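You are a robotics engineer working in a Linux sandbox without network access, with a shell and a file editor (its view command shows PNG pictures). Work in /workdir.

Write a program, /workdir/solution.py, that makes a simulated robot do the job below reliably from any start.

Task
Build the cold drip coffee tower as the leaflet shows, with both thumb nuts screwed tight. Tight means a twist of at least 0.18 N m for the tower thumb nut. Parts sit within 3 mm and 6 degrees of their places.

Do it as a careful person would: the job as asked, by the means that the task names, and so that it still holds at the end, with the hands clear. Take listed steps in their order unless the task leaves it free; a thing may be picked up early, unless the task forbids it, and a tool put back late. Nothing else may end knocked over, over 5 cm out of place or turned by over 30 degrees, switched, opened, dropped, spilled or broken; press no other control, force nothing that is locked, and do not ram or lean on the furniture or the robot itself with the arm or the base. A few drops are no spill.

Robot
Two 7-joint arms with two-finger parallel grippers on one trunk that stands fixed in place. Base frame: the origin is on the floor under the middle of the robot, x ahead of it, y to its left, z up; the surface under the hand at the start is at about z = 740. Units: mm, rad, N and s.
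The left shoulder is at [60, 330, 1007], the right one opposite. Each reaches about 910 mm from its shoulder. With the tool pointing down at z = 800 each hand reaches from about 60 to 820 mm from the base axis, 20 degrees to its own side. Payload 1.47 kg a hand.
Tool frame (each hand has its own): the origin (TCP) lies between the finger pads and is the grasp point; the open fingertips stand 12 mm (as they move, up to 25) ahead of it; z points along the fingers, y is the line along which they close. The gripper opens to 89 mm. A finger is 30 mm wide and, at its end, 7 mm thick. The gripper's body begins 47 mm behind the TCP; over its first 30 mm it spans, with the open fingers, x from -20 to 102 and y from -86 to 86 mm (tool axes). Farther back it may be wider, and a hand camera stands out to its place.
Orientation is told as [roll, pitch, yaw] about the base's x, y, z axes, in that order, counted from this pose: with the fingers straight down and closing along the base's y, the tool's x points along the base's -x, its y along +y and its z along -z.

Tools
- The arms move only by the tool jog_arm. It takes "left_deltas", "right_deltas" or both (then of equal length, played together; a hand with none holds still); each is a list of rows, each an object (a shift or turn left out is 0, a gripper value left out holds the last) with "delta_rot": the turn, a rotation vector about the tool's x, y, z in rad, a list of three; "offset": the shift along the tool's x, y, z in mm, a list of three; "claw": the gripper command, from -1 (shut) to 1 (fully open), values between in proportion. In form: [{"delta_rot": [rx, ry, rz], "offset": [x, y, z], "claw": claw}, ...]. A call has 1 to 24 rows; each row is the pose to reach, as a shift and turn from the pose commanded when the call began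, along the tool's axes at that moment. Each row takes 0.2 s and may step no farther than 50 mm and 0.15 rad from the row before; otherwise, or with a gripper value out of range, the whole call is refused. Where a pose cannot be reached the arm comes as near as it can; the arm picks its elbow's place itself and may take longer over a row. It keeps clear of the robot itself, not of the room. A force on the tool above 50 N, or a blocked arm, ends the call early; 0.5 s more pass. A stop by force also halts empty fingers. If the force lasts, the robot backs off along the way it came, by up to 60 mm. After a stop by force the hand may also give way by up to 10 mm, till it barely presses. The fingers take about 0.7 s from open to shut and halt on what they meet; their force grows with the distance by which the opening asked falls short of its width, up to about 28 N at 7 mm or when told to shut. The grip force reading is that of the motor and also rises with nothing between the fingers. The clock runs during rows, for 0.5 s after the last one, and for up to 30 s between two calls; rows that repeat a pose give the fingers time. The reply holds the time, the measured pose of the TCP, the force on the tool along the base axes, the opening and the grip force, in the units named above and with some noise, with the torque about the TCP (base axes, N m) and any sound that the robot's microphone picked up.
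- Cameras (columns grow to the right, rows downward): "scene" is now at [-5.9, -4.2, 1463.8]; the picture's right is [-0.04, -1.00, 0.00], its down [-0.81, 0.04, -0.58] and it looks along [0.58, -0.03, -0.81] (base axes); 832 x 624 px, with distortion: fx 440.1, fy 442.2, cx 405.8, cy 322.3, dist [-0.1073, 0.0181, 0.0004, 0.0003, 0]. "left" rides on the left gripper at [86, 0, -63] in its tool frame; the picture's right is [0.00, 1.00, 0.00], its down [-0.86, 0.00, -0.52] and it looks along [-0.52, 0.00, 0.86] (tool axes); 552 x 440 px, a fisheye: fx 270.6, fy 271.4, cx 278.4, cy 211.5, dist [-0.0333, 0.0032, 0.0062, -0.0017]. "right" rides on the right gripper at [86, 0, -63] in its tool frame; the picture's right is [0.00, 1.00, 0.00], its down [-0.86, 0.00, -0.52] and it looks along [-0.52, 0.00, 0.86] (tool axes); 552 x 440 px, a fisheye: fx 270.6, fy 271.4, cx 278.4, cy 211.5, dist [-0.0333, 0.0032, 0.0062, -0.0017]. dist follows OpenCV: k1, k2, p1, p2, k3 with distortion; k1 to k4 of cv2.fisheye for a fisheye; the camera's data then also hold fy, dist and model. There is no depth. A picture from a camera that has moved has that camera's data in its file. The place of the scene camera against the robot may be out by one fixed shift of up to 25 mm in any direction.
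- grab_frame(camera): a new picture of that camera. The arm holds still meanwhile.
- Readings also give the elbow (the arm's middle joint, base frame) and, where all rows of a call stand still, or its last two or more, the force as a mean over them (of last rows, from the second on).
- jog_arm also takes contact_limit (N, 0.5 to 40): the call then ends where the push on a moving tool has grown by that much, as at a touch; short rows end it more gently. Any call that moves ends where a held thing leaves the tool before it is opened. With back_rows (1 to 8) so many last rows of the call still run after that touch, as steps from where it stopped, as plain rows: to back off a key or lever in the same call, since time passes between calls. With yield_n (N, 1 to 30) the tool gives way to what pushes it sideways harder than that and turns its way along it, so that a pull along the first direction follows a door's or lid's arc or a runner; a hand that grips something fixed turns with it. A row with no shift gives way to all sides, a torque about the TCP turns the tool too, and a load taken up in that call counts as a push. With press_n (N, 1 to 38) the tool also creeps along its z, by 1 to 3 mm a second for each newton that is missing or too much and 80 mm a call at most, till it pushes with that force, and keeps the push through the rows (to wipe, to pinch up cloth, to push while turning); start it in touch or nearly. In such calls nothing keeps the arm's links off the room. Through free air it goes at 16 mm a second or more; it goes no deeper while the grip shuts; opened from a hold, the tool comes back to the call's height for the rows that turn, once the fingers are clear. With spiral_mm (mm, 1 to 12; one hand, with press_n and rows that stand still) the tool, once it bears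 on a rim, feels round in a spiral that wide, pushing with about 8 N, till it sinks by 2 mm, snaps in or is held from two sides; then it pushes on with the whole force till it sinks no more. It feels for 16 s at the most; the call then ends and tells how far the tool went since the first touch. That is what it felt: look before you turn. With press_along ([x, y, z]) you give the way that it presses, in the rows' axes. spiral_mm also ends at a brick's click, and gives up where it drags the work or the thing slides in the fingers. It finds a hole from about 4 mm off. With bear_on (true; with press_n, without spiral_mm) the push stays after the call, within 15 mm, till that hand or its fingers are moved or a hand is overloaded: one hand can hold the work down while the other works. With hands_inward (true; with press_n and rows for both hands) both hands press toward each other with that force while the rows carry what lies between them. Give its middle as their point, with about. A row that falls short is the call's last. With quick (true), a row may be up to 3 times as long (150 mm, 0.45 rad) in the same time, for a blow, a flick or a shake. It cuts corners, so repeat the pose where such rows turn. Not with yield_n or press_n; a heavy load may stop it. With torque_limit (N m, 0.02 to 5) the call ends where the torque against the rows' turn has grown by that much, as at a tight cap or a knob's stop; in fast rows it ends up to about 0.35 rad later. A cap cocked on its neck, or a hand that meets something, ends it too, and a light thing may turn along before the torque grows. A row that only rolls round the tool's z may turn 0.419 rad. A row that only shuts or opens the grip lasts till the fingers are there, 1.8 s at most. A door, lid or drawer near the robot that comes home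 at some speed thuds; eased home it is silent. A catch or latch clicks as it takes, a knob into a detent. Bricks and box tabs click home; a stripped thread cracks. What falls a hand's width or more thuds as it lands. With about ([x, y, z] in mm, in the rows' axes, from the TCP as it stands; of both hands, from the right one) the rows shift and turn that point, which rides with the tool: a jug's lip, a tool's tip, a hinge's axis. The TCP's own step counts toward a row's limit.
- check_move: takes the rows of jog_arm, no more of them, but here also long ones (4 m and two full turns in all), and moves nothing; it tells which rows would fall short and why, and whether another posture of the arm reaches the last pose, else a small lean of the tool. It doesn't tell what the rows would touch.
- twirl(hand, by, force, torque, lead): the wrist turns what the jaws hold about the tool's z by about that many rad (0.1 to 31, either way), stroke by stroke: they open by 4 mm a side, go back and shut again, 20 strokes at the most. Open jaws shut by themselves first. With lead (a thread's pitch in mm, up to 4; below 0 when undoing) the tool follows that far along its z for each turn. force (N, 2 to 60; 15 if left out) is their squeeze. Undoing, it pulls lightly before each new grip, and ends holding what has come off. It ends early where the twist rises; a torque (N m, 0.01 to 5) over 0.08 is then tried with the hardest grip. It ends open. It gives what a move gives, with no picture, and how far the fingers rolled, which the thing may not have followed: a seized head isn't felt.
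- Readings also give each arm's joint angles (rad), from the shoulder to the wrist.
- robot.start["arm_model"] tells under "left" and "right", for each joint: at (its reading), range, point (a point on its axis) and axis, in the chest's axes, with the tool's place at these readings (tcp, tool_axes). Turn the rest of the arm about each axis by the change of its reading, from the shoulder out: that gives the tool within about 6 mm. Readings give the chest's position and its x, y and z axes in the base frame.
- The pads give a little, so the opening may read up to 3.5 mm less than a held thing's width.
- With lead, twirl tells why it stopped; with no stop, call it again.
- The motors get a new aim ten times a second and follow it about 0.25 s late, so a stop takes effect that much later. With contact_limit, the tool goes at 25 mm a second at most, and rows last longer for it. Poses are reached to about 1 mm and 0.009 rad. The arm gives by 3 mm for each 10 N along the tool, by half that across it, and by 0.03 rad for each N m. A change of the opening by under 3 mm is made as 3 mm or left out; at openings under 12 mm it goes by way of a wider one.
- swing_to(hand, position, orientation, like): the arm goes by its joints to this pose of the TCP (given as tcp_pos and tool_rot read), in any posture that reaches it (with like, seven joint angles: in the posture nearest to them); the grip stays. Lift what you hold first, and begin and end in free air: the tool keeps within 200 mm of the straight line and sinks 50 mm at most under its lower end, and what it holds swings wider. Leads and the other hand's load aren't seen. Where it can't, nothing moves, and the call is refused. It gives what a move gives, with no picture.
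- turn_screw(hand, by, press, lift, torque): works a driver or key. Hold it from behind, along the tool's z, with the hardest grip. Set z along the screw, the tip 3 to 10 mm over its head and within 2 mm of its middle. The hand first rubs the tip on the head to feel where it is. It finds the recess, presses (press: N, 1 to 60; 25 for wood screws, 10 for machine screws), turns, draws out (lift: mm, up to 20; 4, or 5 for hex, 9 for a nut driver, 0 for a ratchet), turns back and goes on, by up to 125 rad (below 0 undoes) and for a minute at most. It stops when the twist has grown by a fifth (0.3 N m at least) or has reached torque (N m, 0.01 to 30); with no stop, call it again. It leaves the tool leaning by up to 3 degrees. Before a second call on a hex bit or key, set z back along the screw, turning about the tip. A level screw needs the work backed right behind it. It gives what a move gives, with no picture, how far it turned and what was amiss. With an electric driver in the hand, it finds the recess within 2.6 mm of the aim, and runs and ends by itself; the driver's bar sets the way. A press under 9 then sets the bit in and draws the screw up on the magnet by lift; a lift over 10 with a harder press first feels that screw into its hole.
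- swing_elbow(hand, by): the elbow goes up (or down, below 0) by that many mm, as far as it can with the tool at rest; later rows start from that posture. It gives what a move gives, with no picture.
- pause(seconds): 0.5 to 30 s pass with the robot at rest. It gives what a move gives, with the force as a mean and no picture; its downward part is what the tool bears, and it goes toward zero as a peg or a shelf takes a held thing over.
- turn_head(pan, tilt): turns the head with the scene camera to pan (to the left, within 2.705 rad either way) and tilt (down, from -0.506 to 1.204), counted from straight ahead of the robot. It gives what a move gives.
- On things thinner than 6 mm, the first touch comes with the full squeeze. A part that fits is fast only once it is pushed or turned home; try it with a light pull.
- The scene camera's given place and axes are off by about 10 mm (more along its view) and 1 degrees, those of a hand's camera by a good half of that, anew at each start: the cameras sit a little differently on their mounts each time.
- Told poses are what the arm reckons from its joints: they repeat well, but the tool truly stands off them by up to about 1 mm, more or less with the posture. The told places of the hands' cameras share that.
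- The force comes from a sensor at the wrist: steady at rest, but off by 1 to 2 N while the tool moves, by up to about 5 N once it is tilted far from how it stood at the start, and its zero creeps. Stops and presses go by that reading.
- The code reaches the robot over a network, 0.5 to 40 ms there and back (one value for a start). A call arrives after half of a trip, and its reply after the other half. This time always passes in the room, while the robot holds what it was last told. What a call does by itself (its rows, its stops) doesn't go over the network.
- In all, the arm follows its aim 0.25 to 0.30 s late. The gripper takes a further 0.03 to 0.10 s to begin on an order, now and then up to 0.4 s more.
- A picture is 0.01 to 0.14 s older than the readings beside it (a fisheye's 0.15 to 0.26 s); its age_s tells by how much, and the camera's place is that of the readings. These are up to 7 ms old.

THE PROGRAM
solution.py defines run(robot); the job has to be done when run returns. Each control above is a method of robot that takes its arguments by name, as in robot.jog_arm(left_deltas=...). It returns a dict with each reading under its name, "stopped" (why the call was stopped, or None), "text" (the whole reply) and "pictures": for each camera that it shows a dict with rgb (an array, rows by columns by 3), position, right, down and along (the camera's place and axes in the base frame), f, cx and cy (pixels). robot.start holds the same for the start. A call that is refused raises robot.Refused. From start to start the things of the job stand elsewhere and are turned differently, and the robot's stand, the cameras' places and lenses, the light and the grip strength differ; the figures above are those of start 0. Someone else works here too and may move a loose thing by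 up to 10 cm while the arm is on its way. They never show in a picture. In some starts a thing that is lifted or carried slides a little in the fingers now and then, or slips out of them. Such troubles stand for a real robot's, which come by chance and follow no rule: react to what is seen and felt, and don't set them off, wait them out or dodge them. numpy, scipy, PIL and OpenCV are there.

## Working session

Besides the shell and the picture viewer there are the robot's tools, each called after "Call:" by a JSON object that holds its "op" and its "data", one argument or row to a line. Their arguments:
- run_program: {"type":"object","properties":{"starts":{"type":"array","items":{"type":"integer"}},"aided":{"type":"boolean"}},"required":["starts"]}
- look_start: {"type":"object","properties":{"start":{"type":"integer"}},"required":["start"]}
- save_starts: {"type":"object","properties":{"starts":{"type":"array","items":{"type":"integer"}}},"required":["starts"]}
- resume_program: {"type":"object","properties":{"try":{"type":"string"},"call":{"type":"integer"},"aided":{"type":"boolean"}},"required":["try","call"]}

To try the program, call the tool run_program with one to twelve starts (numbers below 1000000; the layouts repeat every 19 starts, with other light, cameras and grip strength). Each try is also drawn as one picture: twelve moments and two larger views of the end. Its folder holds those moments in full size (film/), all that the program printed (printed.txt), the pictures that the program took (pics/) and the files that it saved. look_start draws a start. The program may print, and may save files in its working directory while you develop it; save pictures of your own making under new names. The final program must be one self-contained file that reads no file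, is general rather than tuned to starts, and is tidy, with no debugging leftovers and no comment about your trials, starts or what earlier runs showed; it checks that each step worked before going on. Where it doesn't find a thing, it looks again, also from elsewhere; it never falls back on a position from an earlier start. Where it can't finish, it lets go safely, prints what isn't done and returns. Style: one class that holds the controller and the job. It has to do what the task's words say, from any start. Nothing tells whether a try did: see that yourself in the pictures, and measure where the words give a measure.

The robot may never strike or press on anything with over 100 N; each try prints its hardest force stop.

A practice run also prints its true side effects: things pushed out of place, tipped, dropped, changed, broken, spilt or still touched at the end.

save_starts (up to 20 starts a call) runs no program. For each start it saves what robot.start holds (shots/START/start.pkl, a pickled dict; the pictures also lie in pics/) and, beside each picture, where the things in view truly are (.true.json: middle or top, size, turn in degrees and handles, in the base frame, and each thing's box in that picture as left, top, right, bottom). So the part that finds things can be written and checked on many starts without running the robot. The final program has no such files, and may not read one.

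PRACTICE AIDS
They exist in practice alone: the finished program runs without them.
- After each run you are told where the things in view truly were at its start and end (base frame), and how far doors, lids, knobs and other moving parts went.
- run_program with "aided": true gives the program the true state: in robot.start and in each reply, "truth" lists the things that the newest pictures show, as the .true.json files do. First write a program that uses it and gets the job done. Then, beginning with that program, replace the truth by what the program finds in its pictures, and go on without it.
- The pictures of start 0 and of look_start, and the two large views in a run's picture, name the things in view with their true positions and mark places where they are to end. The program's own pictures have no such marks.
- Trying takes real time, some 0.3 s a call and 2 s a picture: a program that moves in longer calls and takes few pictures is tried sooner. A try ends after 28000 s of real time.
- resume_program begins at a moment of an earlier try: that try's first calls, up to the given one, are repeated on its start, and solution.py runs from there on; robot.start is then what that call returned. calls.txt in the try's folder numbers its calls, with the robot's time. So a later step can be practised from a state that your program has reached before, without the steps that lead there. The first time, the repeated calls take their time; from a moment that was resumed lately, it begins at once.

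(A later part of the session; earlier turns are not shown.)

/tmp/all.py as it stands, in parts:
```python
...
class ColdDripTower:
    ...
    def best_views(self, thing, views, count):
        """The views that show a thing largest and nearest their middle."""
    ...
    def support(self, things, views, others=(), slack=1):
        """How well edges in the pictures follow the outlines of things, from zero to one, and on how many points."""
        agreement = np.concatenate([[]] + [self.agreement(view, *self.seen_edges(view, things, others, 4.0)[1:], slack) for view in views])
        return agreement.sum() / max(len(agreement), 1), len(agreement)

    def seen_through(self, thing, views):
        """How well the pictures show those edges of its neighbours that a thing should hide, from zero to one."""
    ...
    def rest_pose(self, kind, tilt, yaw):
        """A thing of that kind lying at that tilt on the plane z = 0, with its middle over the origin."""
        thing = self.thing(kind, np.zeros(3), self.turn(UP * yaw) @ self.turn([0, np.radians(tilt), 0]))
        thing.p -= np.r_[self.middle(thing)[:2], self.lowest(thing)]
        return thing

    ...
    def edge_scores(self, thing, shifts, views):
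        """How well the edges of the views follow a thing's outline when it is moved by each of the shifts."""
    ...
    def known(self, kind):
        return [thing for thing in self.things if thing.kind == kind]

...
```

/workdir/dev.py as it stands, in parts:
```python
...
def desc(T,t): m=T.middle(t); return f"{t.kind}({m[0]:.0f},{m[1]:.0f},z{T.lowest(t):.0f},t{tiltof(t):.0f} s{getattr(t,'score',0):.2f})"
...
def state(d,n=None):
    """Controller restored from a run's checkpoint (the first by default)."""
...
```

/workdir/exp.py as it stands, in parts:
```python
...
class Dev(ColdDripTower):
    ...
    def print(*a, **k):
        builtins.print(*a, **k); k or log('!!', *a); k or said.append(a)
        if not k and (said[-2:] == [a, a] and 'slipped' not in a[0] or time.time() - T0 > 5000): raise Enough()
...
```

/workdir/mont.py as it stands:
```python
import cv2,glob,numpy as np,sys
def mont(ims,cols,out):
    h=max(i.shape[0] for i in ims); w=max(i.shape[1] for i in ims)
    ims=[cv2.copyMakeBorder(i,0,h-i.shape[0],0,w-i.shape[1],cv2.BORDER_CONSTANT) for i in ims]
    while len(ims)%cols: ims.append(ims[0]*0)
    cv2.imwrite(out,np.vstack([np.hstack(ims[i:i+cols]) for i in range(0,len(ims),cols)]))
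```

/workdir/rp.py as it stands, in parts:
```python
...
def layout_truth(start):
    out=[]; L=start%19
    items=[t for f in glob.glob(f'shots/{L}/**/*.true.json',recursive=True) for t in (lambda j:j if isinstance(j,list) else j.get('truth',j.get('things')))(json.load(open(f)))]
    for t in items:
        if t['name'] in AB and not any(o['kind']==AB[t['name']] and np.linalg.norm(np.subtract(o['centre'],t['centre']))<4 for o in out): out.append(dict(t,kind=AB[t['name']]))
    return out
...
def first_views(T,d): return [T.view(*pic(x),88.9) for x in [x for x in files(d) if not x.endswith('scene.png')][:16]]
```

```bash
cd /workdir && cat src/60_job.py; cat rp.py; cat c8.py; cat r1.py; cat r10.py
```

```text
    # ------------------------------------------------------------------ handling parts

    def pick(self, plan):
        hand, part = plan.hand, plan.part
        self.go(hand, self.way(hand, self.raised(plan.pick, HOVER)))
        self.set_fingers(hand, plan.opening)
        part.p, part.R = plan.stance.p, plan.stance.R
        view = self.look(hand)
        self.confirm(part, view)
        self.check_around(part, view)
        pose = self.holding(hand, plan.grasp, part, [plan.spin])[0]
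        self.go(hand, [self.raised(pose, HOVER - 5)])
        if self.go(hand, [pose], 4.0, touch=6.0):
            raise Trouble(f"the fingers met something on the way to the {part.kind}")
        self.set_fingers(hand, 0)
        short = (pose - self.pose(hand))[:3] @ self.axes(pose) * [1, 0, 1]
        self.load = Record(hand=hand, thing=part, R=plan.grasp.R, p=plan.grasp.p + short, width=plan.grasp.width)
        if not self.holds():
            raise Trouble(f"the fingers missed the {part.kind}")
        self.lift(hand, HOVER, 14.0)

    def over(self, seat, foot):
        """The pose of the tool that holds its load in line over a seat, with the foot at that height."""
        hand, part = self.load.hand, self.load.thing
        twist = 0 if part.solids[0, 6] else (self.yaw(seat) - self.yaw(part) + np.pi / 2) % np.pi - np.pi / 2
        R = self.turn(UP * twist) @ self.least_turn(part.R[:, 2], seat.R[:, 2]) @ self.axes(self.pose(hand))
        return self.pose_of(hand, np.r_[seat.p[:2], foot] - R @ self.load.p, R)

    def sink(self, foot, step):
        """Lowers the load until its foot is at that height or it meets something. Tells whether it met something."""
        depth = self.load.thing.p[2] - foot
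        count = int(np.ceil(depth / step / 22))
        return any(self.lift(self.load.hand, -depth / count, step, TOUCH * (1 + (step > 2))) for _ in range(count))

    def side_looks(self, hand):
        """Pictures from beside where the hand is, as far as it has room, to see past its load."""
        here, views = self.pose(hand), []
        bodies, is_round = self.obstacles(hand), self.load.thing.solids[0, 6]
        for side in (-1, 1):
            for offset in (45,) if is_round else (110, 80, 45):
                there = here + np.r_[side * offset * self.axes(here)[:2, 1], 0, 0, 0, 0]
                if (self.room(self.between([here, there], 15, 1), self.width(hand), bodies, self.load).min() > 8
                        and np.isfinite(self.strain(hand, there[None], bodies)[0])):
                    self.go(hand, [there], 30.0)
                    views.append(self.look(hand))
                    break
            if views and is_round:
                break
        self.go(hand, [here], 30.0)
        return views

    def aim_at(self, seat, faith):
        """Brings the load just over a seat, looking and correcting until little is left to correct."""
        hand = self.load.hand
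        views = self.side_looks(hand) if seat.kind in ON_RODS else []
        for _ in range(4):
            views.append(self.look(hand))
            if not self.gauge(views[-1], faith):
                raise Trouble(f"the {seat.kind} does not sit in the fingers as it should")
            self.sight(seat, views)
            here, pose = self.pose(hand), self.over(seat, seat.entry + 7)
            bodies = self.obstacles(hand)
            if self.room(self.raised(pose, np.linspace(0, seat.p[2] - seat.entry - 7, 8)), self.width(hand), bodies).min() < -2:
                raise Trouble(f"the {seat.kind} has slid too far to be set in")
            if self.go(hand, [np.r_[pose[:2], max(here[2], pose[2]), pose[3:]], pose], 5.0, touch=8.0):
                raise Trouble(f"the {seat.kind} met something over its seat")
            if np.linalg.norm((pose - here)[:3]) < 2:
                return

    def work_in(self, seat):
        """Lowers the load into its seat, feeling around for the way on where it catches. Tells whether it got home."""
        hand, part, home = self.load.hand, self.load.thing, seat.p[2]
        deepest, misses, bottom = np.inf, 0, home - (THREAD_LENGTH - 1 if part.kind == "nut" else OVERREACH)
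        while misses < len(PECKS):
            if home + 14 < part.p[2] < seat.entry - 14 and not misses:
                met = self.sink(home + 7, 4.0)
            else:
                met = self.sink(max(bottom, part.p[2] - 21), 1.0)
            if not met and part.p[2] < bottom + 2:
                if part.kind == "nut":
                    self.flip(part)
                    self.hold(part)
                    part.sided = True
                    raise Trouble("the nut does not take the thread this way up")
                raise Trouble(f"nothing bears the {part.kind} in its seat")
            inside = part.p[2] < seat.entry - 3
            if met and inside and part.p[2] < home + (3.0 if misses > 1 else 1.8):
                return True
            if part.p[2] < deepest - 1.5:
                deepest, misses, aim = part.p[2], 0, self.raised(self.pose(hand), 3.0)
            else:
                twist = 0 if part.solids[0, 6] else 0.012 * (0, 1, -1)[misses % 3]
                self.go(hand, [np.r_[self.pose(hand)[:2], aim[2:]], aim + np.r_[PECKS[misses], 0, twist, 0, 0] * (0.5 if inside else 1)], 5.0)
                misses += 1
        return False

    def insert(self, plan, seat):
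        """Takes the load to its seat in the tower and lowers it all the way in."""
        hand, part = plan.hand, plan.part
        path = self.low_way(hand, self.raised(plan.place, plan.rise))
        if len(path) > 1 and np.allclose(path[-2][:2], path[-1][:2]):
            path.pop()
        self.go(hand, path, 30.0)
        for faith in (1.0, 0.25):
            self.aim_at(seat, faith)
            if self.work_in(seat):
                return
            self.lift(hand, seat.entry + GAP - part.p[2], 5.0)
        raise Trouble(f"the {part.kind} does not go into its seat")

    def centre(self, seat):
        """Uses the play in a seat to bring the load toward the tower's axis, so that offsets do not add up in a stack."""
        def within_play(offset):
            return offset[:2] * PLAY / max(np.linalg.norm(offset[:2]), PLAY)

        hand, part, here = self.load.hand, self.load.thing, self.pose(self.load.hand)
        there = here + np.r_[within_play(self.tower[0].p - part.p), 0, 0, 0, 0]
        if np.linalg.norm(there - here) > PLAY / 2:
            self.go(hand, [self.raised(here, 2.0), self.raised(there, 2.0), self.raised(there, 0.5)])
        seat.p[:2] += within_play(part.p - seat.p)

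    def let_go(self):
        load, self.load = self.load, None
        self.set_fingers(load.hand, load.width + RELEASE)

    def draw_back(self, hand, rise):
        """Raises the open hand off a part. Gives a picture taken on the way."""
        self.lift(hand, min(rise, 35.0), 8.0)
        view = self.look(hand)
        if rise > 35:
            self.lift(hand, rise - 35)
        return view

    def tighten(self, plan):
        """Runs the nut down its thread, with the tool set upright on it, until the twist has twice risen to the torque."""
        hand, tight = plan.hand, 0
        start = np.r_[self.middle(plan.part)[:2], plan.place[2], self.pose(hand)[3], 0, 0]
        self.go(hand, [start], 5.0)
        for _ in range(10):
            left = self.pose(hand)[2] - start[2] + THREAD_LENGTH
            by, lead = (min(2 * np.pi * left / THREAD_PITCH, 31.0), THREAD_PITCH) if left > 1.5 else (20.0, 0)
            self.note(self.robot.twirl(hand=hand, by=by, force=15, torque=NUT_TORQUE, lead=lead))
            tight = tight + 1 if "torque asked for" in (self.reading["stopped"] or "") else 0
            if tight == 2:
                return True
        return False

    def set_down(self, spots):
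        """Sets the load on the table at the first of these spots that it can be taken to."""
        hand, part = self.load.hand, self.load.thing
        width, bodies = self.width(hand), self.obstacles(hand)
        for spot in spots:
            places = self.holding(hand, self.load, spot, self.spins(spot))
            cost = self.rate(hand, self.raised(places, 1.0), HOVER, [(width, bodies), (min(width + RELEASE, FULLY_OPEN), bodies + [spot])])
            above = self.raised(places[(cost + 0.1 * np.abs(places[:, 3] - self.pose(hand)[3])).argmin()], HOVER)
            path = np.isfinite(cost.min()) and self.route(hand, self.pose(hand), above, width, bodies, self.load)
            if path:
                self.go(hand, path, 30.0)
                gauged = self.gauge(self.look(hand))
                self.go(hand, [self.over(spot, spot.p[2] + HOVER - 5)])
                early = self.sink(spot.p[2] + 7, 4.0)
                if gauged if early else not self.sink(spot.p[2] - OVERREACH, 1.0):
                    self.lift(hand, HOVER)
                    continue
                self.let_go()
                view = self.draw_back(hand, HOVER)
                if abs(spot.R[2, 2]) > 0.99:
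                    part.p[2], part.R = spot.p[2], spot.R
                    self.confirm(part, view)
                self.park(hand)
                return
        raise Trouble(f"there is no place to set the {part.kind} down")

    def relocate(self, part, seat=None, keep_off=()):
        """Moves a part to a free spot; with a seat, to one from which it can be taken there. Tells whether it did."""
        for rider in self.riders(part) if part.kind == "plate" else ():
            if not self.relocate(rider, keep_off=keep_off):
                return False
        grasps = list(self.usable(self.grasps(part.kind), part))
        for spot in self.free_spots(part, keep_off):
            plan = self.plan([part], spot, grasps)
            if plan and (seat is None or self.plan_from(spot, part, seat)):
                self.pick(plan)
                self.set_down([spot])
                return True
        return False

    def right(self, part):
        """Turns a fallen part toward standing and looks where it has come to rest. Tells whether it did."""
        found = part.solids[0, 6] and self.tilt(part) > 10 and self.plan_righting(part)
        if found:
            self.pick(found[0])
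            self.set_down(found[1:])
            self.things.remove(part)
            self.survey()
            for thing in self.loose(part.kind):
                if part.sided and part.kind in ("nut", "beaker") and (not thing.sided or abs(thing.R[2, 2]) < 0.5) and np.linalg.norm(thing.p - part.p) < 90:
                    thing.sided = True
                    if thing.R[:, 2] @ part.R[:, 2] < 0:
                        self.flip(thing)
        return bool(found)

    def rake(self, plate):
        """Draws a plate that lies too far off to be gripped nearer, with the shut fingers behind it. Tells whether it did."""
        plan = self.plan_rake(plate)
        if plan:
            self.go(plan.hand, self.way(plan.hand, self.raised(plan.start, HOVER)))
            self.set_fingers(plan.hand, 0)
            self.confirm(plate, self.look(plan.hand))
            self.go(plan.hand, [self.raised(plan.start, HOVER - 5)])
            if not self.go(plan.hand, [plan.start], 4.0, touch=6.0):
                self.go(plan.hand, [plan.end], 4.0, touch=10.0)
            self.lift(plan.hand, HOVER, 10.0)
            self.things.remove(plate)
            self.park(plan.hand)
            self.survey()
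        return bool(plan)

    def make_way(self, seat):
        """Moves one thing so that a part for the seat can be taken there: what stands on it, itself or a neighbour."""
        parts = self.loose(seat.kind)
        for part in parts:
            if part.kind == "plate" and self.riders(part) and self.relocate(self.riders(part)[0]):
                return
        if any(self.relocate(part, seat) for part in filter(self.ready, parts)) or any(map(self.rake if seat.kind == "plate" else self.right, parts)):
            return
        nearby = [(self.distance(self.middle(thing)[None], parts, 200.0)[0], i, thing) for i, thing in enumerate(self.loose())
                  if SHAPES[thing.kind].band and thing not in parts]
        if not any(self.relocate(thing) for gap, _, thing in sorted(nearby)[:3] if gap < 110):
            for part in parts:
                self.refute(part)
            raise Trouble(f"no {seat.kind} can be taken to its seat")

    def drag_base(self):
        """Pulls the base toward the robot by one of its rods, after clearing its way."""
        for pull in self.pulls()[:12]:
            plan = self.plan_pull(pull)
            if plan and all(self.relocate(thing, keep_off=pull.swept) for thing in pull.blockers):
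                break
        else:
            raise Trouble("the base can't be brought within reach")
        hand, base = plan.hand, self.tower[0]
        self.go(hand, self.way(hand, self.raised(plan.pose, plan.rise)))
        self.set_fingers(hand, 38)
        rod = self.seat("post", SLAB, pull.along)
        before = rod.p.copy()
        self.sight(rod, [self.look(hand)])
        pose = plan.pose + np.r_[rod.p - before, 0, 0, 0]
        if self.go(hand, [self.raised(pose, plan.rise), pose], 5.0, touch=6.0):
            raise Trouble("the fingers met something on the way down the rod")
        self.set_fingers(hand, 0)
        self.go(hand, [pose + np.r_[pull.shift, 0, 0, 0]], 5.0, touch=25.0)
        self.set_fingers(hand, 38)
        end = pull.swept[-1]
        for thing, moved in zip(self.tower, self.shifted(self.tower, end.p, self.yaw(end))):
            thing.p, thing.R = moved.p, moved.R
        self.lift(hand, plan.rise, 12.0)
        self.park(hand)
        self.survey()

    # ------------------------------------------------------------------ the job

    def install(self, kind, foot, along):
        """Carries out one step of the leaflet."""
        for _ in range(4):
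            if not self.in_reach(self.tower[0]) and not any(thing.kind in ON_RODS for thing in self.tower):
                self.drag_base()
        seat = self.seat(kind, foot, along)
        if not self.loose(kind):
            raise Trouble(f"no {kind} was found")
        for _ in range(8):
            plan = self.plan(list(filter(self.ready, self.loose(kind))), seat)
            if plan:
                break
            self.make_way(seat)
        else:
            raise Trouble(f"no {kind} can be taken to its seat")
        self.pick(plan)
        self.insert(plan, seat)
        if kind not in ON_RODS:
            self.centre(seat)
        self.let_go()
        self.things.remove(plan.part)
        if kind == "nut":
            self.tight += self.tighten(plan)
        if self.sits(seat, [self.draw_back(plan.hand, plan.rise + THREAD_LENGTH)]) < SEATED:
            raise Trouble(f"the {kind} does not sit as it should")
        self.record(seat)
        self.park(plan.hand)

    def clear_hands(self):
        """Sets down what is held and parks both hands."""
        if self.load is not None:
            hand, part = self.load.hand, self.load.thing
            if self.holds():
                if self.distance(np.r_[part.p[:2], self.table][None], self.tower[:1])[0] < 40:
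                    self.lift(hand, max(self.table + ROD_TOP + GAP - self.lowest(part), 5.0), 10.0)
                spots = list(self.free_spots(part))
                self.set_down(itertools.chain(spots, self.leaning(part, spots, self.tilt(part))))
            else:
                self.let_go()
                self.things.remove(part)
        for hand in SIDE:
            if self.route(hand, self.pose(hand), self.sided(hand, PARK), self.width(hand), self.obstacles(hand)) is None:
                self.lift(hand, max(self.table + 300 - self.pose(hand)[2], 20.0), 10.0)
            self.park(hand)

    def unfold(self):
        """Takes both arms from where they start to where they park."""
        self.unfolded = True
        for hand in SIDE:
            self.lift(hand, self.table + PARK[2] - self.pose(hand)[2])
        for hand in SIDE:
            self.swing(hand, self.sided(hand, PARK))

    def build(self):
        """Works through the leaflet. After each setback it frees its hands and looks over the table again."""
        steps = [(kind, foot, along) for kind, foot, places in STEPS for along in places]
        setbacks, sure = np.zeros(len(steps) + 1, int), False
        mishaps = Trouble, self.robot.Refused, ValueError, IndexError
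        while len(self.tower) <= len(steps) and setbacks.max() < 6:
            step = max(len(self.tower) - 1, 0)
            try:
                if sure:
                    self.install(*steps[step])
                elif not self.unfolded:
                    self.unfold()
                else:
                    self.clear_hands()
                    self.survey(self.tower and self.seat(*steps[step]), max(setbacks[step] - 1, 0))
                    sure = True
            except mishaps as trouble:
                print(f"Setback: {trouble}")
                setbacks[step] += 1
                sure = False
        try:
            self.clear_hands()
        except mishaps as trouble:
            print(f"The hands could not be parked: {trouble}")
        left = [f"{kind} not built in" for kind, _, _ in steps[max(len(self.tower) - 1, 0):]]
        left += ["nut not tight"] * (sum(thing.kind == "nut" for thing in self.tower) - self.tight)
        print("Not done: " + ", ".join(left) if left else "The tower is built and both nuts are tight.")

"""Replays a recorded survey: rp.replay(dir, first pic index) runs T.survey with sweeps fed from the pictures."""
from dev import *
def files(d): return sorted(glob.glob(d+"/pics/*.png"),key=no)[3:]
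def no(f): return int(f.split('/')[-1].split('_')[0])
def feeder(T,d,first=0,opening=None):
    F=[f for f in files(d) if no(f)>=first]
    def sweep(hand,shift):
        out=[]
        while F and F[0].endswith(hand+'.png') and len(out)<8:
            out.append(T.view(*pic(F.pop(0)),(opening or {}).get(hand,88.9)))
        print('sweep',hand,len(out),flush=True); return out
    T.sweep=sweep
def fresh(d):
    T=ColdDripTower(Fake(int(d.split('start')[-1]))); feeder(T,d); return T
def verbose(T):
    adopt=T.adopt
    def a(guesses,views,least):
        before=list(T.things); adopt(guesses,views,least)
        print(' adopt',least,' '.join(desc(T,t)+('*' if t in T.things else '') for t in sorted(guesses,key=lambda t:-t.score)[:30]),flush=True)
    T.adopt=a
def calibrated(d):
    f='/tmp/cal_'+d.split('/')[-1]+'.pkl'; T=ColdDripTower(Fake(int(d.split('start')[-1])))
    if not os.path.exists(f):
        F=[x for x in files(d) if not x.endswith('scene.png')][:16]
        for h in SIDE: T.calibrate(h,[T.view(*pic(x),88.9) for x in F if x.endswith(h+'.png')])
        pickle.dump((T.mount,T.features),open(f,'wb'))
    T.mount,T.features=pickle.load(open(f,'rb')); return T
def one(T,d,n,opening=88.9): return T.view(*pic([f for f in files(d) if no(f)==n][0]),opening)
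def tower(T,x,y,yaw,n):
    base=T.thing('base',[x,y,740],T.turn(UP*np.radians(yaw))); T.things=[base]; T.tower=[base]
    for kind,foot,along in [(k,f,a) for k,f,P in STEPS for a in P][:n]: T.record(T.seat(kind,foot,along))
def at(T,v):
    T.pose=lambda h:T.pose_of(h,v.fingers.p,v.fingers.R); return T.pose(v.hand)
def layout_truth(start):
    out=[]; L=start%19
    items=[t for f in glob.glob(f'shots/{L}/**/*.true.json',recursive=True) for t in (lambda j:j if isinstance(j,list) else j.get('truth',j.get('things')))(json.load(open(f)))]
    for t in items:
        if t['name'] in AB and not any(o['kind']==AB[t['name']] and np.linalg.norm(np.subtract(o['centre'],t['centre']))<4 for o in out): out.append(dict(t,kind=AB[t['name']]))
    return out
RUNS=sorted(d for d in glob.glob('runs/*_start*') if d[5:8] in ('019','020','021','022','023','024','025','026') and os.path.exists(d+'/pics') and len(os.listdir(d+'/pics'))>60)
def first_views(T,d): return [T.view(*pic(x),88.9) for x in [x for x in files(d) if not x.endswith('scene.png')][:16]]
from c1 import *
runs=[f[7:-4] for f in sorted(glob.glob('/tmp/g/*.pkl')) if int(f[:-4].split('start')[-1])%19 in (9,15)]+['027_start110','027_start123']
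for r in runs[int(sys.argv[1])::2]:
    d='runs/'+r; T=calibrated(d); V=first_views(T,d); tr=layout_truth(int(d.split('start')[-1]))
    if r.startswith('027'): S=state(d); T.things,T.top=S.things,S.top
    else: st=pickle.load(open(f'/tmp/g/{r}.pkl','rb')); T.things=[Record(**t) for t in st['things']]; T.top=st['top']
    T.things=[t for t in T.things if not(t.kind=='post' and tiltof(t)>45)]
    vol=T.colour_volume(V,[T.colours(v) for v in V],LAYERS); G=T.round_guesses('post',(0,90),V,vol)
    for g in G: T.measure(g,V,4.0,(4,3,2)); g.score=T.measure(g,V,2.0,(2,1.5))
    G=sorted([g for g in G if T.plausible(g) and T.coloured(g,V)],key=lambda g:-g.score)[:6]
    print(r,*[f"{'TRUE ' if is_true(T,g,tr)==2 else 'near ' if is_true(T,g,tr) else ''}{g.score:.2f}/{T.seen_through(g,V):.2f}" for g in G],'| real max',max((round(float(T.seen_through(t,V)),2),t.kind) for t in T.things if t.kind not in('beaker','cup','flask')),flush=True)
from rp import *
T=fresh('runs/026_start110'); verbose(T)
T.survey()
print([desc(T,t) for t in T.things], T.mount)
from rp import *
d='runs/027_start110'; T=state(d,76); V=first_views(T,d)
ph=T.known('post')[-1]; T.things.remove(ph)
best=[]
for yaw in np.arange(0,3.14,0.1):
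    t=T.rest_pose('post',90,yaw); t.p+=[611,272,750]; t.score=T.measure(t,V,4.0,(4,3,2)); best.append(t)
t=max(best,key=lambda t:t.score); print(desc(T,t),t.R[:,2],desc(T,ph),ph.R[:,2])
ims=[]
for x in (t,ph):
    B=T.best_views(x,V,7)
    print([np.round(T.support([x],[v],T.things),2) for v in B])
    ims+=[draw(T,v,[x],3,260) for v in B[:6]]
mont(ims,6,'pics/m.png')
```

```bash
cd /workdir && export OMP_NUM_THREADS=1 && cat dev.py | head -80; cat c1.py; timeout 500 python r10.py
```

```text
import glob,json,pickle,time,sys,os
src=''.join(open(f).read() for f in sorted(glob.glob('/workdir/src/*.py')))
exec(compile(src,'/tmp/all.py','exec')); open('/tmp/all.py','w').write(src)
from mont import mont
np.set_printoptions(precision=2,suppress=True,linewidth=200)
class Fake:
    def __init__(s,st): s.start=pickle.load(open(f'/workdir/shots/{st%19}/start.pkl','rb'))
def pic(f):
    c=json.load(open(f[:-4]+'.json')); c['rgb']=cv2.imread(f)[...,::-1].copy(); return f.split('_')[-1][:-4],c
DIRS=[f'runs/009_start{i}' for i in range(12)]+['runs/008_start14']
def load_survey(d,calib=True,skip=4,n=16):
    T=ColdDripTower(Fake(int(d.split('start')[-1])))
    V=[T.view(*pic(f),88.9) for f in sorted(glob.glob(d+'/pics/*.png'))[skip:skip+n]]
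    if calib:
        for h in SIDE: T.calibrate(h,[v for v in V if v.hand==h])
    return T,V
def draw(T,v,things,sc=3,crop=None,occ=()):
    im=cv2.resize(v.rgb[...,::-1],None,fx=sc,fy=sc,interpolation=cv2.INTER_CUBIC); U=[]
    for t in things:
        P,_=T.outline(t,v.eye,3.0 if sc>1.9 else 4.0); P=P[~T.hidden(v.eye,P,[v.fingers]+[o for o in list(things)+list(occ) if o is not t],-0.2)]
        for u in (T.project(v,P)+0.5)*sc-0.5: cv2.circle(im,tuple(np.round(u*16).astype(int).tolist()),12,(0,255,0),-1,cv2.LINE_AA,4); U.append(u)
    if crop:
        c=np.mean(U,0) if U else np.array(im.shape[1::-1])/2
        im=cv2.getRectSubPix(im,(crop,crop),(float(round(c[0])),float(round(c[1]))))
    return cv2.rotate(im,cv2.ROTATE_180)
AB={'amber filter cup':'cup','beaker funnel':'funnel','blue water flask':'flask','brass drip nozzle':'nozzle','coffee beaker':'beaker','drip tower base':'base','mesh basket':'basket','spreader lid':'spreader','tower plate':'plate','tower post':'post','tower thumb nut':'nut','wooden flask lid':'lid','drilled wooden block':'block'}
def truth(d):
    out=[]
    for t in json.load(open(d+'/truth.json'))['truth']:
        if t['name'] in AB and not any(o['kind']==AB[t['name']] and np.linalg.norm(np.subtract(o['centre'],t['centre']))<4 for o in out): out.append(dict(t,kind=AB[t['name']]))
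    return out
def cached(d):
    f='/tmp/mount_'+d.split('/')[-1]+'.pkl'; T,V=load_survey(d,not os.path.exists(f))
    if not os.path.exists(f): pickle.dump((T.mount,T.features),open(f,'wb'))
    T.mount,T.features=pickle.load(open(f,'rb'))
    for v in V: T.aim(v,T.mount[v.hand])
    return T,V
def from_truth(T,t):
    R=T.turn(UP*np.radians(t['yaw'])); return T.thing(t['kind'],np.array(t['centre'][:2]+[t['foot_top_z'][0]]),R)
def tiltof(t): return np.degrees(np.arccos(np.clip(t.R[2,2],-1,1)))
def desc(T,t): m=T.middle(t); return f"{t.kind}({m[0]:.0f},{m[1]:.0f},z{T.lowest(t):.0f},t{tiltof(t):.0f} s{getattr(t,'score',0):.2f})"
def compare(T,d):
    tr=truth(d); used=set(); msg=[]
    for t in tr:
        c=[(np.linalg.norm((T.middle(x)-t['centre'])[:2])+0.5*abs(T.lowest(x)-t['foot_top_z'][0]),i) for i,x in enumerate(T.things) if x.kind==t['kind']]
        e,i=min(c) if c else (999,-1)
        if e<(9 if t['tilt'] else 5) and (abs(tiltof(T.things[i])-t['tilt'])<8 or abs(180-tiltof(T.things[i])-t['tilt'])<8 and t['kind'] in REVERSIBLE): used.add(i)
        else: msg.append(f"MISS {t['kind']}{t['centre']}t{t['tilt']}")
    return msg,[x for i,x in enumerate(T.things) if i not in used]

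def world(d):
    T=ColdDripTower(Fake(int(d.split('start')[-1]))); T.things,T.top,T.clutter=pickle.load(open('/tmp/things_'+d.split('/')[-1]+'.pkl','rb')); return T

def state(d,n=None):
    """Controller restored from a run's checkpoint (the first by default)."""
    ns=sorted(int(f.split('_')[-1][:-4]) for f in glob.glob(d+'/state_*.pkl')); n=n or ns[0]
    st=pickle.load(open(f'{d}/state_{n}.pkl','rb')); T=ColdDripTower(Fake(int(d.split('start')[-1])))
    for k in ('mount','table','top','features'): setattr(T,k,st[k])
    T.mapped=True; T.clutter=pickle.load(open(d+'/clutter.pkl','rb')); T.arms={h:Record(**a) for h,a in st['arms'].items()}
    T.things=[Record(**t) for t in st['things']]; T.tower=[T.things[i] for i in st['tower']]
    for t in T.things: t.solids=SHAPES[t.kind].solids; t.sided=getattr(t,"sided",t.kind not in REVERSIBLE)
    T.pose=lambda h:T.sided(h,PARK); T.width=lambda h:40.; T.can_follow=lambda h,p:True
    return T
def views(T,d,nos):
    F=sorted(glob.glob(f'{d}/pics/*.png')); out=[]
    for n in nos:
        f=f'{d}/look_{n}.pkl'; out.append(T.view(*pic(F[2+n]),pickle.load(open(f,'rb'))['opening'] if os.path.exists(f) else 88.9))
    return out
from rp import *
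def is_true(T,x,tr):
    for t in tr:
        if t['kind']==x.kind and np.linalg.norm(T.middle(x)[:2]-t['centre'][:2])<(9 if t['tilt'] else 5) and abs(T.lowest(x)-t['foot_top_z'][0])<5 and (abs(tiltof(x)-t['tilt'])<9 or x.kind in REVERSIBLE and abs(180-tiltof(x)-t['tilt'])<9): return 2
    return int(any(t['kind']==x.kind and np.linalg.norm(T.middle(x)[:2]-t['centre'][:2])<35 for t in tr))
if __name__=='__main__':
  for d in RUNS[int(sys.argv[1])::2][::-1]:
    try:
        T=calibrated(d); V=first_views(T,d); tr=layout_truth(int(d.split('start')[-1])); rec=[]
        adopt=T.adopt
        def a(guesses,views,least):
            adopt(guesses,views,least)
            for x in guesses: rec.append(dict(kind=x.kind,desc=desc(T,x),score=x.score,hue=T.hue(x,views),true=is_true(T,x,tr),taken=x in T.things,plaus=T.plausible(x),least=least,tilt=tiltof(x)))
        T.adopt=a; T.find(V)
        miss=[t for t in tr if not any(x.kind==t['kind'] and is_true(T,x,[t])==2 for x in T.things)]
        pickle.dump(dict(rec=rec,things=[vars(t) for t in T.things],top=T.top),open('/tmp/g/'+d[5:]+'.pkl','wb'))
        print(d[5:],'MISS',[(t['kind'],t['centre'],t['tilt']) for t in miss],'odd',[desc(T,x) for x in T.things if is_true(T,x,tr)<2 and x.kind not in('rack','block','nut')],[k for k in SHAPES if T.missing(k)],flush=True)
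    except Exception as e: print(d,repr(e),flush=True)
post(615,272,z750,t90 s0.26) [ 0.15  0.99 -0.01] post(658,-166,z750,t90 s0.30) [-0.25  0.97  0.  ]
[array([ 0.2, 72. ]), array([ 0.45, 71.  ]), array([ 0.19, 71.  ]), array([ 0.18, 72.  ]), array([ 0.16, 71.  ]), array([ 0.27, 71.  ]), array([ 0.4, 71. ])]
[array([ 0.04, 52.  ]), array([ 0.3, 71. ]), array([ 0.44, 52.  ]), array([ 0.34, 72.  ]), array([ 0.21, 61.  ]), array([ 0.21, 72.  ]), array([ 0.04, 72.  ])]
```

```bash
cd /workdir && cat src/20_camera.py; cat src/10_geom.py
```

```text
    # ------------------------------------------------------------------ cameras

    def view(self, hand, picture, opening):
        """A hand camera's picture with all that is needed to measure in it."""
        told = Rotation.from_matrix([picture["right"], picture["down"], picture["along"]]).as_matrix()
        tool = told.T @ CAMERA_AXES
        fingers = Record(solids=self.gripper(opening)[[0] + list(range(9, 19))], R=tool,
                         p=np.array(picture["position"]) - tool @ CAMERA_PLACE)
        view = Record(hand=hand, opening=opening, rgb=np.asarray(picture["rgb"], np.uint8), told=told, fingers=fingers,
                      told_eye=np.array(picture["position"], float), dist=picture["dist"], colours=None, carried=[],
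                      focal=np.array([picture["f"], picture["fy"]]), centre=np.array([picture["cx"], picture["cy"]]))
        view.smooth = cv2.GaussianBlur(view.rgb.astype(np.float32), (0, 0), 0.6)
        view.grain = self.edge_field(cv2.GaussianBlur(np.log(view.smooth + 30) @ CONTRAST, (0, 0), 0.7), 3.0)
        self.aim(view, self.mount[hand])
        return view

    def aim(self, view, mount):
        """Sets the camera's true place and axes: the told ones, corrected by how it sits on its mount."""
        view.eye = view.told_eye + view.told.T @ mount[3:]
        view.axes = self.turn(mount[:3]) @ view.told

    @staticmethod
    def lens(view, angle):
        k, a = view.dist, angle * angle
        return 1 + a * (k[0] + a * (k[1] + a * (k[2] + a * k[3])))

    def project(self, view, points):
        local = (points - view.eye.astype(points.dtype)) @ view.axes.T.astype(points.dtype)
        radius = np.hypot(local[..., 0], local[..., 1]) + 1e-6
        angle = np.minimum(np.arctan2(radius, local[..., 2]), 1.4)
        return local[..., :2] * (angle * self.lens(view, angle) / radius)[..., None] * view.focal + view.centre

    def rays(self, view, pixels):
        """Unit directions through pixels, in the camera's axes."""
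        flat = (pixels - view.centre) / view.focal
        angle = radius = np.linalg.norm(flat, axis=-1, keepdims=True) + 1e-9
        for _ in range(6):
            angle = radius / self.lens(view, angle)
        return np.concatenate([flat * np.sin(angle) / radius, np.cos(angle)], -1)

    @staticmethod
    def sample(image, pixels):
        """The image's values at pixels given as rows by columns by two; zero outside it."""
        pixels = pixels.astype(np.float32)
        if image.ndim == 2 or image.shape[2] <= 4:
            return cv2.remap(image, pixels, None, cv2.INTER_LINEAR)
        return np.dstack([cv2.remap(image[..., i:i + 4], pixels, None, cv2.INTER_LINEAR) for i in range(0, image.shape[2], 4)])

    @staticmethod
    def in_picture(view, pixels):
        size = np.array(view.rgb.shape[1::-1])
        return (pixels > 5).all(-1) & (pixels < size - 6).all(-1) & (np.linalg.norm(pixels - size / 2, axis=-1) < 0.485 * size[0])

    def free_pixels(self, view):
        """One where the picture shows the room, zero where it shows the hand or nothing."""
        rows, columns = view.rgb.shape[:2]
        pixels = np.stack(np.meshgrid(np.arange(1.5, columns, 4), np.arange(1.5, rows, 4)), -1)
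        far = view.eye + 400 * self.rays(view, pixels).reshape(-1, 3) @ view.axes
        free = self.in_picture(view, pixels) & ~self.hidden(view.eye, far, [view.fingers], 4.0).reshape(pixels.shape[:2])
        return cv2.resize(free.astype(np.float32), (columns, rows), interpolation=cv2.INTER_NEAREST)

    @staticmethod
    def edge_field(image, faint):
        """Edge direction as a doubled angle's cosine and sine, fading to zero on edges weaker than faint."""
        gx, gy = (cv2.Sobel(image, cv2.CV_32F, *order, scale=1 / 8) for order in ((1, 0), (0, 1)))
        xx, yy, xy = (gx * gx).sum(2), (gy * gy).sum(2), (gx * gy).sum(2)
        return np.dstack([xx - yy, 2 * xy]) / (xx + yy + faint ** 2)[..., None]

    def colours(self, view):
        """For each pixel the chance of each named colour, and a last channel for the pixel being usable, in 255ths."""
        if view.colours is None:
            log = np.log(view.smooth + 8)
            tone = np.dstack([log[..., 0] - log[..., 1], log[..., 1] - log[..., 2], log[..., 1]])
            free = self.free_pixels(view)
            x, y = np.meshgrid(np.arange(320, 760, 4.0), np.arange(-560, 460, 4.0))
            pixels = self.project(view, np.dstack([x, y, np.full_like(x, self.table)]))
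            top = self.sample(tone, pixels)[self.sample(free, pixels) > 0.99]
            warm = top[(top[:, 0] > 0.03) & (top[:, 0] < 0.3) & (top[:, 1] > 0.13) & (top[:, 1] < 0.6)]
            tone -= np.median(warm if len(warm) > 100 else tone[free > 0], axis=0)
            chances = np.zeros(tone.shape[:2] + (len(COLOURS),), np.float32)
            for i, stretches in enumerate(COLOURS.values()):
                for start, end, spread in np.float32(stretches):
                    span, offset = (end - start) / spread, (tone - start) / spread
                    offset -= np.clip(offset @ span / (span @ span), 0, 1)[..., None] * span
                    weight = 1 / (spread.prod() * (1 + np.linalg.norm(span) / 2.5))
                    chances[..., i] += weight * (1 + (offset ** 2).sum(2) / 8) ** -5.5
            chances *= (free / (chances.sum(2) + 0.3))[..., None]
            view.colours = np.uint8(255 * np.dstack([chances, free]) + 0.5)
        return view.colours

    def normals(self, view, points, tangents):
        """The pixels of edge points and the unit normals of the edge there."""
        pixels = self.project(view, points)
        along = self.project(view, points + 0.1 * tangents) - pixels
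        return pixels, along[:, ::-1] * [1, -1] / (np.linalg.norm(along, axis=1, keepdims=True) + 1e-9)

    def find_edges(self, image, pixels, normals, reach):
        """How far along its normal each pixel has an edge, and how much that edge is to be trusted."""
        steps = np.arange(-reach - 1, reach + 1.01, 0.5)
        line = pixels[:, None] + steps[:, None] * normals[:, None]
        beside = (normals[:, ::-1] * [1, -1])[:, None]
        profile = sum(self.sample(image, line + s * beside) for s in (-1, 0, 1)) / 3
        slope = np.linalg.norm(profile[:, 2:] - profile[:, :-2], axis=2)
        before, here, after, steps = slope[:, :-2], slope[:, 1:-1], slope[:, 2:], steps[2:-2]
        merit = ((here >= before) & (here > after)) * here / (here + 12) * np.exp(-0.5 * (steps / reach) ** 2)
        pick = np.arange(len(pixels)), merit.argmax(1)
        before, here, after = before[pick], here[pick], after[pick]
        offset = steps[pick[1]] + np.clip(0.25 * (before - after) / np.minimum(before - 2 * here + after, -1e-6), -0.25, 0.25)
        return offset, (merit[pick] > 0) * here ** 2 / (here ** 2 + 6.0 ** 2)

    def calibrate(self, hand, views):
        """Finds how a camera sits on its mount from features that its views share and from the open fingertips."""
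        sift, found = cv2.SIFT_create(1500, contrastThreshold=0.015), []
        for view in views:
            rows, columns = np.indices(view.rgb.shape[:2])
            mask = self.in_picture(view, np.dstack([columns, rows])) & ((rows < 225) | ((rows < 330) & (abs(columns - view.centre[0]) < 75)))
            keys, marks = sift.detectAndCompute(cv2.cvtColor(view.rgb, cv2.COLOR_RGB2GRAY), mask.astype(np.uint8))
            found.append((self.rays(view, np.array([key.pt for key in keys]) - 0.25), marks))
        pairs = [(i, j, found[i][0][a.queryIdx], found[j][0][a.trainIdx])
                 for i, j in itertools.combinations(range(len(views)), 2)
                 for a, b in cv2.BFMatcher().knnMatch(found[i][1], found[j][1], k=2) if a.distance < 0.75 * b.distance]
        first, second, ray_a, ray_b = map(np.array, zip(*pairs))
        told_eyes, told = np.array([v.told_eye for v in views]), np.array([v.told for v in views])

        def mismatch(mount):
            eyes, axes = told_eyes + mount[3:] @ told, self.turn(mount[:3]) @ told
            a, b = (ray_a[:, None] @ axes[first])[:, 0], (ray_b[:, None] @ axes[second])[:, 0]
            between = eyes[second] - eyes[first]
            scale = np.sqrt((np.cross(a, between) ** 2 + np.cross(b, between) ** 2).sum(1))
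            return np.r_[(np.cross(a, b) * between).sum(1) / scale * views[0].focal[0], mount[:3] / 0.03, mount[3:] / 15]

        view = views[0]
        still = Record(smooth=np.median([v.smooth for v in views], axis=0), grain=np.mean([v.grain for v in views], axis=0))
        points, tangents = self.finger_edges(view, pads=True)
        shifts = np.mgrid[-14:15, -14:15, -26:27:2].reshape(3, -1).T
        pixels = self.project(view, np.float32(points - (shifts @ view.told)[:, None]))
        mount = np.r_[0, 0, 0, shifts[self.alignment(still, pixels, self.normals(view, points, tangents)[1]).sum(1).argmax()]]
        points, tangents = self.finger_edges(view, pads=False)
        for reach, scale in ((4, 2.0), (4, 1.0), (3, 0.5), (2, 0.5)):
            self.aim(view, mount)
            pixels, normals = self.normals(view, points, tangents)
            offset, trust = self.find_edges(still.smooth, pixels, normals, reach)

            def errors(trial):
                self.aim(view, trial)
                miss = trust * (((self.project(view, points) - pixels) * normals).sum(1) - offset)
                return np.r_[mismatch(trial), np.tile(miss / (reach / 2), 12)]

            mount = least_squares(errors, mount, loss="cauchy", f_scale=scale, x_scale=[0.003] * 3 + [1] * 3).x
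        self.mount[hand] = mount
        for view in views:
            self.aim(view, mount)
        eyes, axes = np.array([v.eye for v in views]), np.array([v.axes for v in views])
        a, b, between = (ray_a[:, None] @ axes[first])[:, 0], (ray_b[:, None] @ axes[second])[:, 0], eyes[second] - eyes[first]
        across = np.cross(a, b)
        depth = (np.cross(between, b) * across).sum(1) / ((across ** 2).sum(1) + 1e-9)
        self.features = np.vstack([self.features, (eyes[first] + a * depth[:, None])[np.abs(mismatch(mount)[:-6]) < 1.5]])

    def finger_edges(self, view, pads):
        """Points and tangents along the outer edge and the end of each finger, and with pads also around its pad."""
        tip, gap = self.fingertip(view.opening), view.opening / 2
        edges = []
        for s in (-1, 1):
            edges += [((15, s * (gap + 7.6), tip - z), (0, 0, 1)) for z in np.linspace(2, 8, 7)]
            edges += [((15, s * (gap + y), tip - 1.8), (0, 1, 0)) for y in np.linspace(3, 6, 7)]
            edges += [((x, s * gap, tip - 1.8), (1, 0, 0)) for x in np.linspace(-11, 11, 7 * pads)]
            edges += [((-15, s * gap, tip - z), (0, 0, 1)) for z in np.linspace(6, 30, 7 * pads)]
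        points, tangents = np.array(edges).transpose(1, 0, 2) @ view.fingers.R.T
        return points + view.fingers.p, tangents

    # ------------------------------------------------------------------ solids

    @staticmethod
    def turn(vector):
        return Rotation.from_rotvec(vector).as_matrix()

    @classmethod
    def least_turn(cls, a, b):
        """The least turn that takes the direction a to the direction b."""
        axis = np.cross(a, b)
        return cls.turn(axis * np.arctan2(np.linalg.norm(axis), np.dot(a, b)) / (np.linalg.norm(axis) + 1e-12))

    @staticmethod
    def thing(kind, p, R):
        return Record(kind=kind, solids=SHAPES[kind].solids, p=np.array(p, float), R=np.array(R, float), score=0.0,
                      sided=kind not in REVERSIBLE)

    @classmethod
    def copy(cls, thing):
        return cls.thing(thing.kind, thing.p, thing.R)

    @classmethod
    def flipped(cls, thing):
        """A copy of a thing, turned end over end in its place."""
        return cls.thing(thing.kind, 2 * cls.middle(thing) - thing.p, thing.R * [-1, 1, -1])

    @classmethod
    def flip(cls, thing):
        flipped = cls.flipped(thing)
        thing.p, thing.R = flipped.p, flipped.R

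    @staticmethod
    def yaw(thing):
        return np.arctan2(thing.R[1, 0], thing.R[0, 0])

    @staticmethod
    def tilt(thing):
        """How many degrees a thing is from upright."""
        return np.degrees(np.arccos(np.clip(thing.R[2, 2], -1, 1)))

    @staticmethod
    def middle(thing):
        return thing.p + thing.R[:, 2] * SHAPES[thing.kind].height / 2

    @staticmethod
    def fingertip(opening):
        """How far the fingertips stand ahead of the TCP."""
        return np.sqrt(55 ** 2 - (opening / 2 - 8.1) ** 2) - 29.2

    @classmethod
    def gripper(cls, opening):
        """The hand as boxes in the tool frame."""
        tip, gap = cls.fingertip(opening), opening / 2
        solids = [box(-24, 33, -53, 53, -80, -47), box(-34, 37, -52, 52, -150, -80), box(-40, 40, -42, 52, -200, -150),
                  box(-58, -34, -17, 17, -121, -83), box(75, 111, -14, 14, -99, -66)]
        solids += [box(x, x + 10, -7, 7, z - 18, z) for x, z in zip((37, 47, 57, 67), (-108, -102, -95, -89))]
        for s in (-1, 1):
            solids += [box(-15, 15, s * gap, s * (gap + 7), tip - 10, tip),
                       box(-15, 15, s * gap, s * (gap + 13), tip - 44, tip - 10),
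                       box(-16, 16, s * min(gap, 16 + 0.3 * gap), s * (gap + 19), -47, tip - 43),
                       box(-8, 8, s * (gap + 10), s * (gap + 32), tip - 70, tip - 54),
                       box(-8, 8, s * (gap + 10), s * (gap + 48), tip - 95, tip - 68)]
        return np.array(solids)

    @staticmethod
    def gather(bodies):
        """Centres, axes, half sizes and roundness of all solids of these bodies, in the base frame."""
        if not bodies:
            return np.zeros((0, 3)), np.zeros((0, 3, 3)), np.zeros((0, 3)), np.zeros(0, bool)
        solids = np.vstack([b.solids for b in bodies])
        return (np.vstack([b.solids[:, :3] @ b.R.T + b.p for b in bodies]),
                np.vstack([np.broadcast_to(b.R, (len(b.solids), 3, 3)) for b in bodies]), solids[:, 3:6], solids[:, 6] > 0)

    @classmethod
    def distance(cls, points, bodies, beyond=60.0):
        """Signed distance of points from the nearest of the bodies, capped at beyond."""
        flat = points.reshape(-1, 3)
        best = np.full(len(flat), beyond)
        low, high = flat.min(0), flat.max(0)
        for centre, axes, half, is_round in zip(*cls.gather(bodies)):
            extent = np.abs(axes) @ half + beyond
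            if (centre + extent < low).any() or (centre - extent > high).any():
                continue
            near = np.flatnonzero((np.abs(flat - centre) < extent).all(1))
            q = np.abs((flat[near] - centre) @ axes)
            q = np.c_[np.hypot(q[:, 0], q[:, 1]), q[:, 2]] - half[1:] if is_round else q - half
            best[near] = np.minimum(best[near], np.linalg.norm(np.maximum(q, 0), axis=1) + np.minimum(q.max(1), 0))
        return best.reshape(points.shape[:-1])

    @classmethod
    def hidden(cls, eye, points, bodies, grow):
        """Which points lie behind one of the bodies, each grown by that much, as seen from the eye."""
        centre, axes, half, is_round = cls.gather(bodies)
        if not len(points) or not len(centre):
            return np.zeros(len(points), bool)
        ray = points.mean(0) - eye
        along = np.clip((centre - eye) @ ray / (ray @ ray), 0, 1)
        spread = np.linalg.norm(points - points.mean(0), axis=1).max() + abs(grow)
        near = np.linalg.norm(eye + along[:, None] * ray - centre, axis=1) < np.linalg.norm(half, axis=1) + spread
        axes, half, is_round = axes[near], half[near, None] + grow, is_round[near, None]
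        o = (eye - centre[near])[:, None] @ axes
        d = (points - eye) @ axes + 1e-9
        first, second = (-half - o) / d, (half - o) / d
        enter, leave = np.minimum(first, second).max(2), np.maximum(first, second).min(2)
        a, b = (d[..., :2] ** 2).sum(2), (o * d)[..., :2].sum(2)
        root = np.sqrt(np.maximum(b * b - a * ((o[..., :2] ** 2).sum(2) - half[..., 0] ** 2), 0))
        enter = np.where(is_round, np.maximum(enter, (-b - root) / a), enter)
        leave = np.where(is_round, np.minimum(leave, (-b + root) / a), leave)
        return ((enter < leave) & (enter < 1) & (leave > 0)).any(0)

    @classmethod
    def skin(cls, solids, step):
        """Points about that far apart on the surfaces of solids."""
        points = []
        for *centre, hx, hy, hz, is_round in solids:
            x, y, z = (np.linspace(-h, h, int(np.ceil(2 * h / step)) + 1) for h in (hx, hy, hz))
            if is_round:
                angle = np.linspace(0, 2 * np.pi, max(8, int(2 * np.pi * hx / step)), endpoint=False)
                grid = np.array([(hx * np.cos(a), hx * np.sin(a), h) for a in angle for h in z])
            else:
                grid = np.array(list(itertools.product(x, y, z)))
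                grid = grid[np.isclose(np.abs(grid), [hx, hy, hz]).any(1)]
            points.append(grid + centre)
        points = np.vstack(points)
        return points[cls.distance(points, [Record(solids=solids, p=np.zeros(3), R=np.eye(3))]) > -1]

    @classmethod
    def outline(cls, thing, eye, step):
        """Points and tangents along those edges and flanks of a thing that it shows to the eye."""
        local = thing.R.T @ (eye - thing.p)
        lines, rims = [], list(SHAPES[thing.kind].holes)
        for *centre, hx, hy, hz, is_round in thing.solids:
            centre, half = np.array(centre), np.array([hx, hy, hz])
            if is_round:
                if hx > 4:
                    rims += [(centre[0], centre[2] + s * hz, hx) for s in (-1, 1)]
                x, y = local[:2] - centre[:2]
                if np.hypot(x, y) > 1.2 * hx:
                    for a in np.arctan2(y, x) + np.array([-1, 1]) * np.arccos(hx / np.hypot(x, y)):
                        lines.append((centre + [hx * np.cos(a), hx * np.sin(a), 0], UP, hz))
            else:
                for axis, s, t in itertools.product(range(3), (-1, 1), (-1, 1)):
                    lines.append((centre + half * np.roll([0, s, t], axis), np.eye(3)[axis], half[axis]))
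        points, tangents = [], []
        for centre, direction, half in lines:
            n = max(1, int(2 * half / step))
            points.append(centre + np.outer((np.arange(n) + 0.5) / n * 2 - 1, direction) * max(half - 1.5, 0))
            tangents.append(np.tile(direction, (n, 1)))
        for x, z, radius in rims:
            a = np.linspace(0, 2 * np.pi, max(12, int(2 * np.pi * radius / step)), endpoint=False)
            points.append(np.c_[x + radius * np.cos(a), radius * np.sin(a), np.full(len(a), z)])
            tangents.append(np.c_[-np.sin(a), np.cos(a), 0 * a])
        points, tangents = np.vstack(points) @ thing.R.T + thing.p, np.vstack(tangents) @ thing.R.T
        shown = ~cls.hidden(eye, points, [thing], -0.2)
        return points[shown], tangents[shown]
```

View /workdir/pics/m.png

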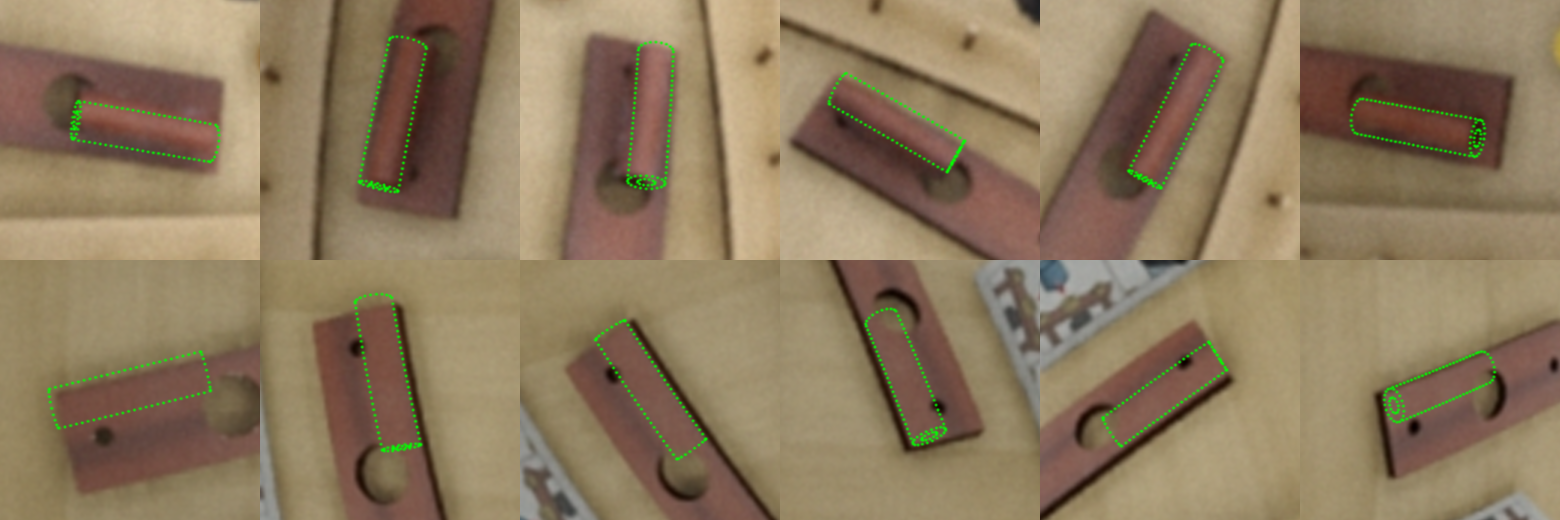

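```bash
cd /workdir && export OMP_NUM_THREADS=1 && cat > r11.py <<'E'
from rp import *
d='runs/027_start110'; T=state(d,76); V=first_views(T,d)
print([t for t in layout_truth(110) if t['kind'] in('post','plate') and abs(t['centre'][1]-272)<90])
ph=T.known('post')[-1]; T.things.remove(ph)
print([desc(T,t) for t in T.known('plate')],[np.degrees(T.yaw(t)) for t in T.known('plate')])
for dx in np.arange(605,619,1.):
    best=(0,)
    for yaw in np.arange(1.25,1.6,0.02):
      for dy in np.arange(266,278,1.5):
        t=T.rest_pose('post',90,yaw); t.p+=[dx,dy,750]; B=T.best_views(t,V,7); s=T.support([t],B,T.things)[0]
        if s>best[0]: best=(s,yaw,dy,t)
    t=best[3]; print(dx,np.round(best[:3],2),round(T.seen_through(t,V),2),round(T.edge_scores(t,np.zeros((1,3)),B)[0],2),flush=True)
E
timeout 550 python r11.py
```

```text
[{'name': 'tower post', 'centre': [611.0, 272.0, 760.0], 'size': [20.0, 19.0, 75.0], 'yaw': 168.0, 'tilt': 90, 'foot_top_z': [746.0, 773.0], 'box': [306, 302, 339, 316], 'kind': 'post'}, {'name': 'tower plate', 'centre': [600.0, 235.0, 745.0], 'size': [170.0, 52.0, 10.0], 'yaw': -98.0, 'tilt': 0, 'foot_top_z': [740.0, 750.0], 'box': [300, 305, 376, 332], 'kind': 'plate'}]
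['plate(665,-115,z740,t0 s0.71)', 'plate(599,235,z740,t0 s0.57)'] [np.float64(103.7752237104122), np.float64(81.7463618557634)]
605.0 [  0.19   1.37 273.5 ] 0.11 0.3
606.0 [  0.2    1.45 273.5 ] 0.15 0.33
607.0 [  0.21   1.45 273.5 ] 0.1 0.37
608.0 [  0.23   1.45 273.5 ] 0.09 0.4
609.0 [  0.24   1.41 273.5 ] 0.06 0.44
610.0 [  0.28   1.35 272.  ] 0.05 0.5
611.0 [  0.27   1.35 273.5 ] 0.05 0.49
612.0 [  0.25   1.33 273.5 ] 0.06 0.48
613.0 [  0.25   1.27 272.  ] 0.13 0.46
614.0 [  0.26   1.47 272.  ] 0.12 0.37
615.0 [  0.26   1.39 272.  ] 0.18 0.4
616.0 [  0.28   1.37 272.  ] 0.23 0.38
617.0 [  0.28   1.35 272.  ] 0.35 0.35
618.0 [  0.26   1.37 272.  ] 0.43 0.3
```

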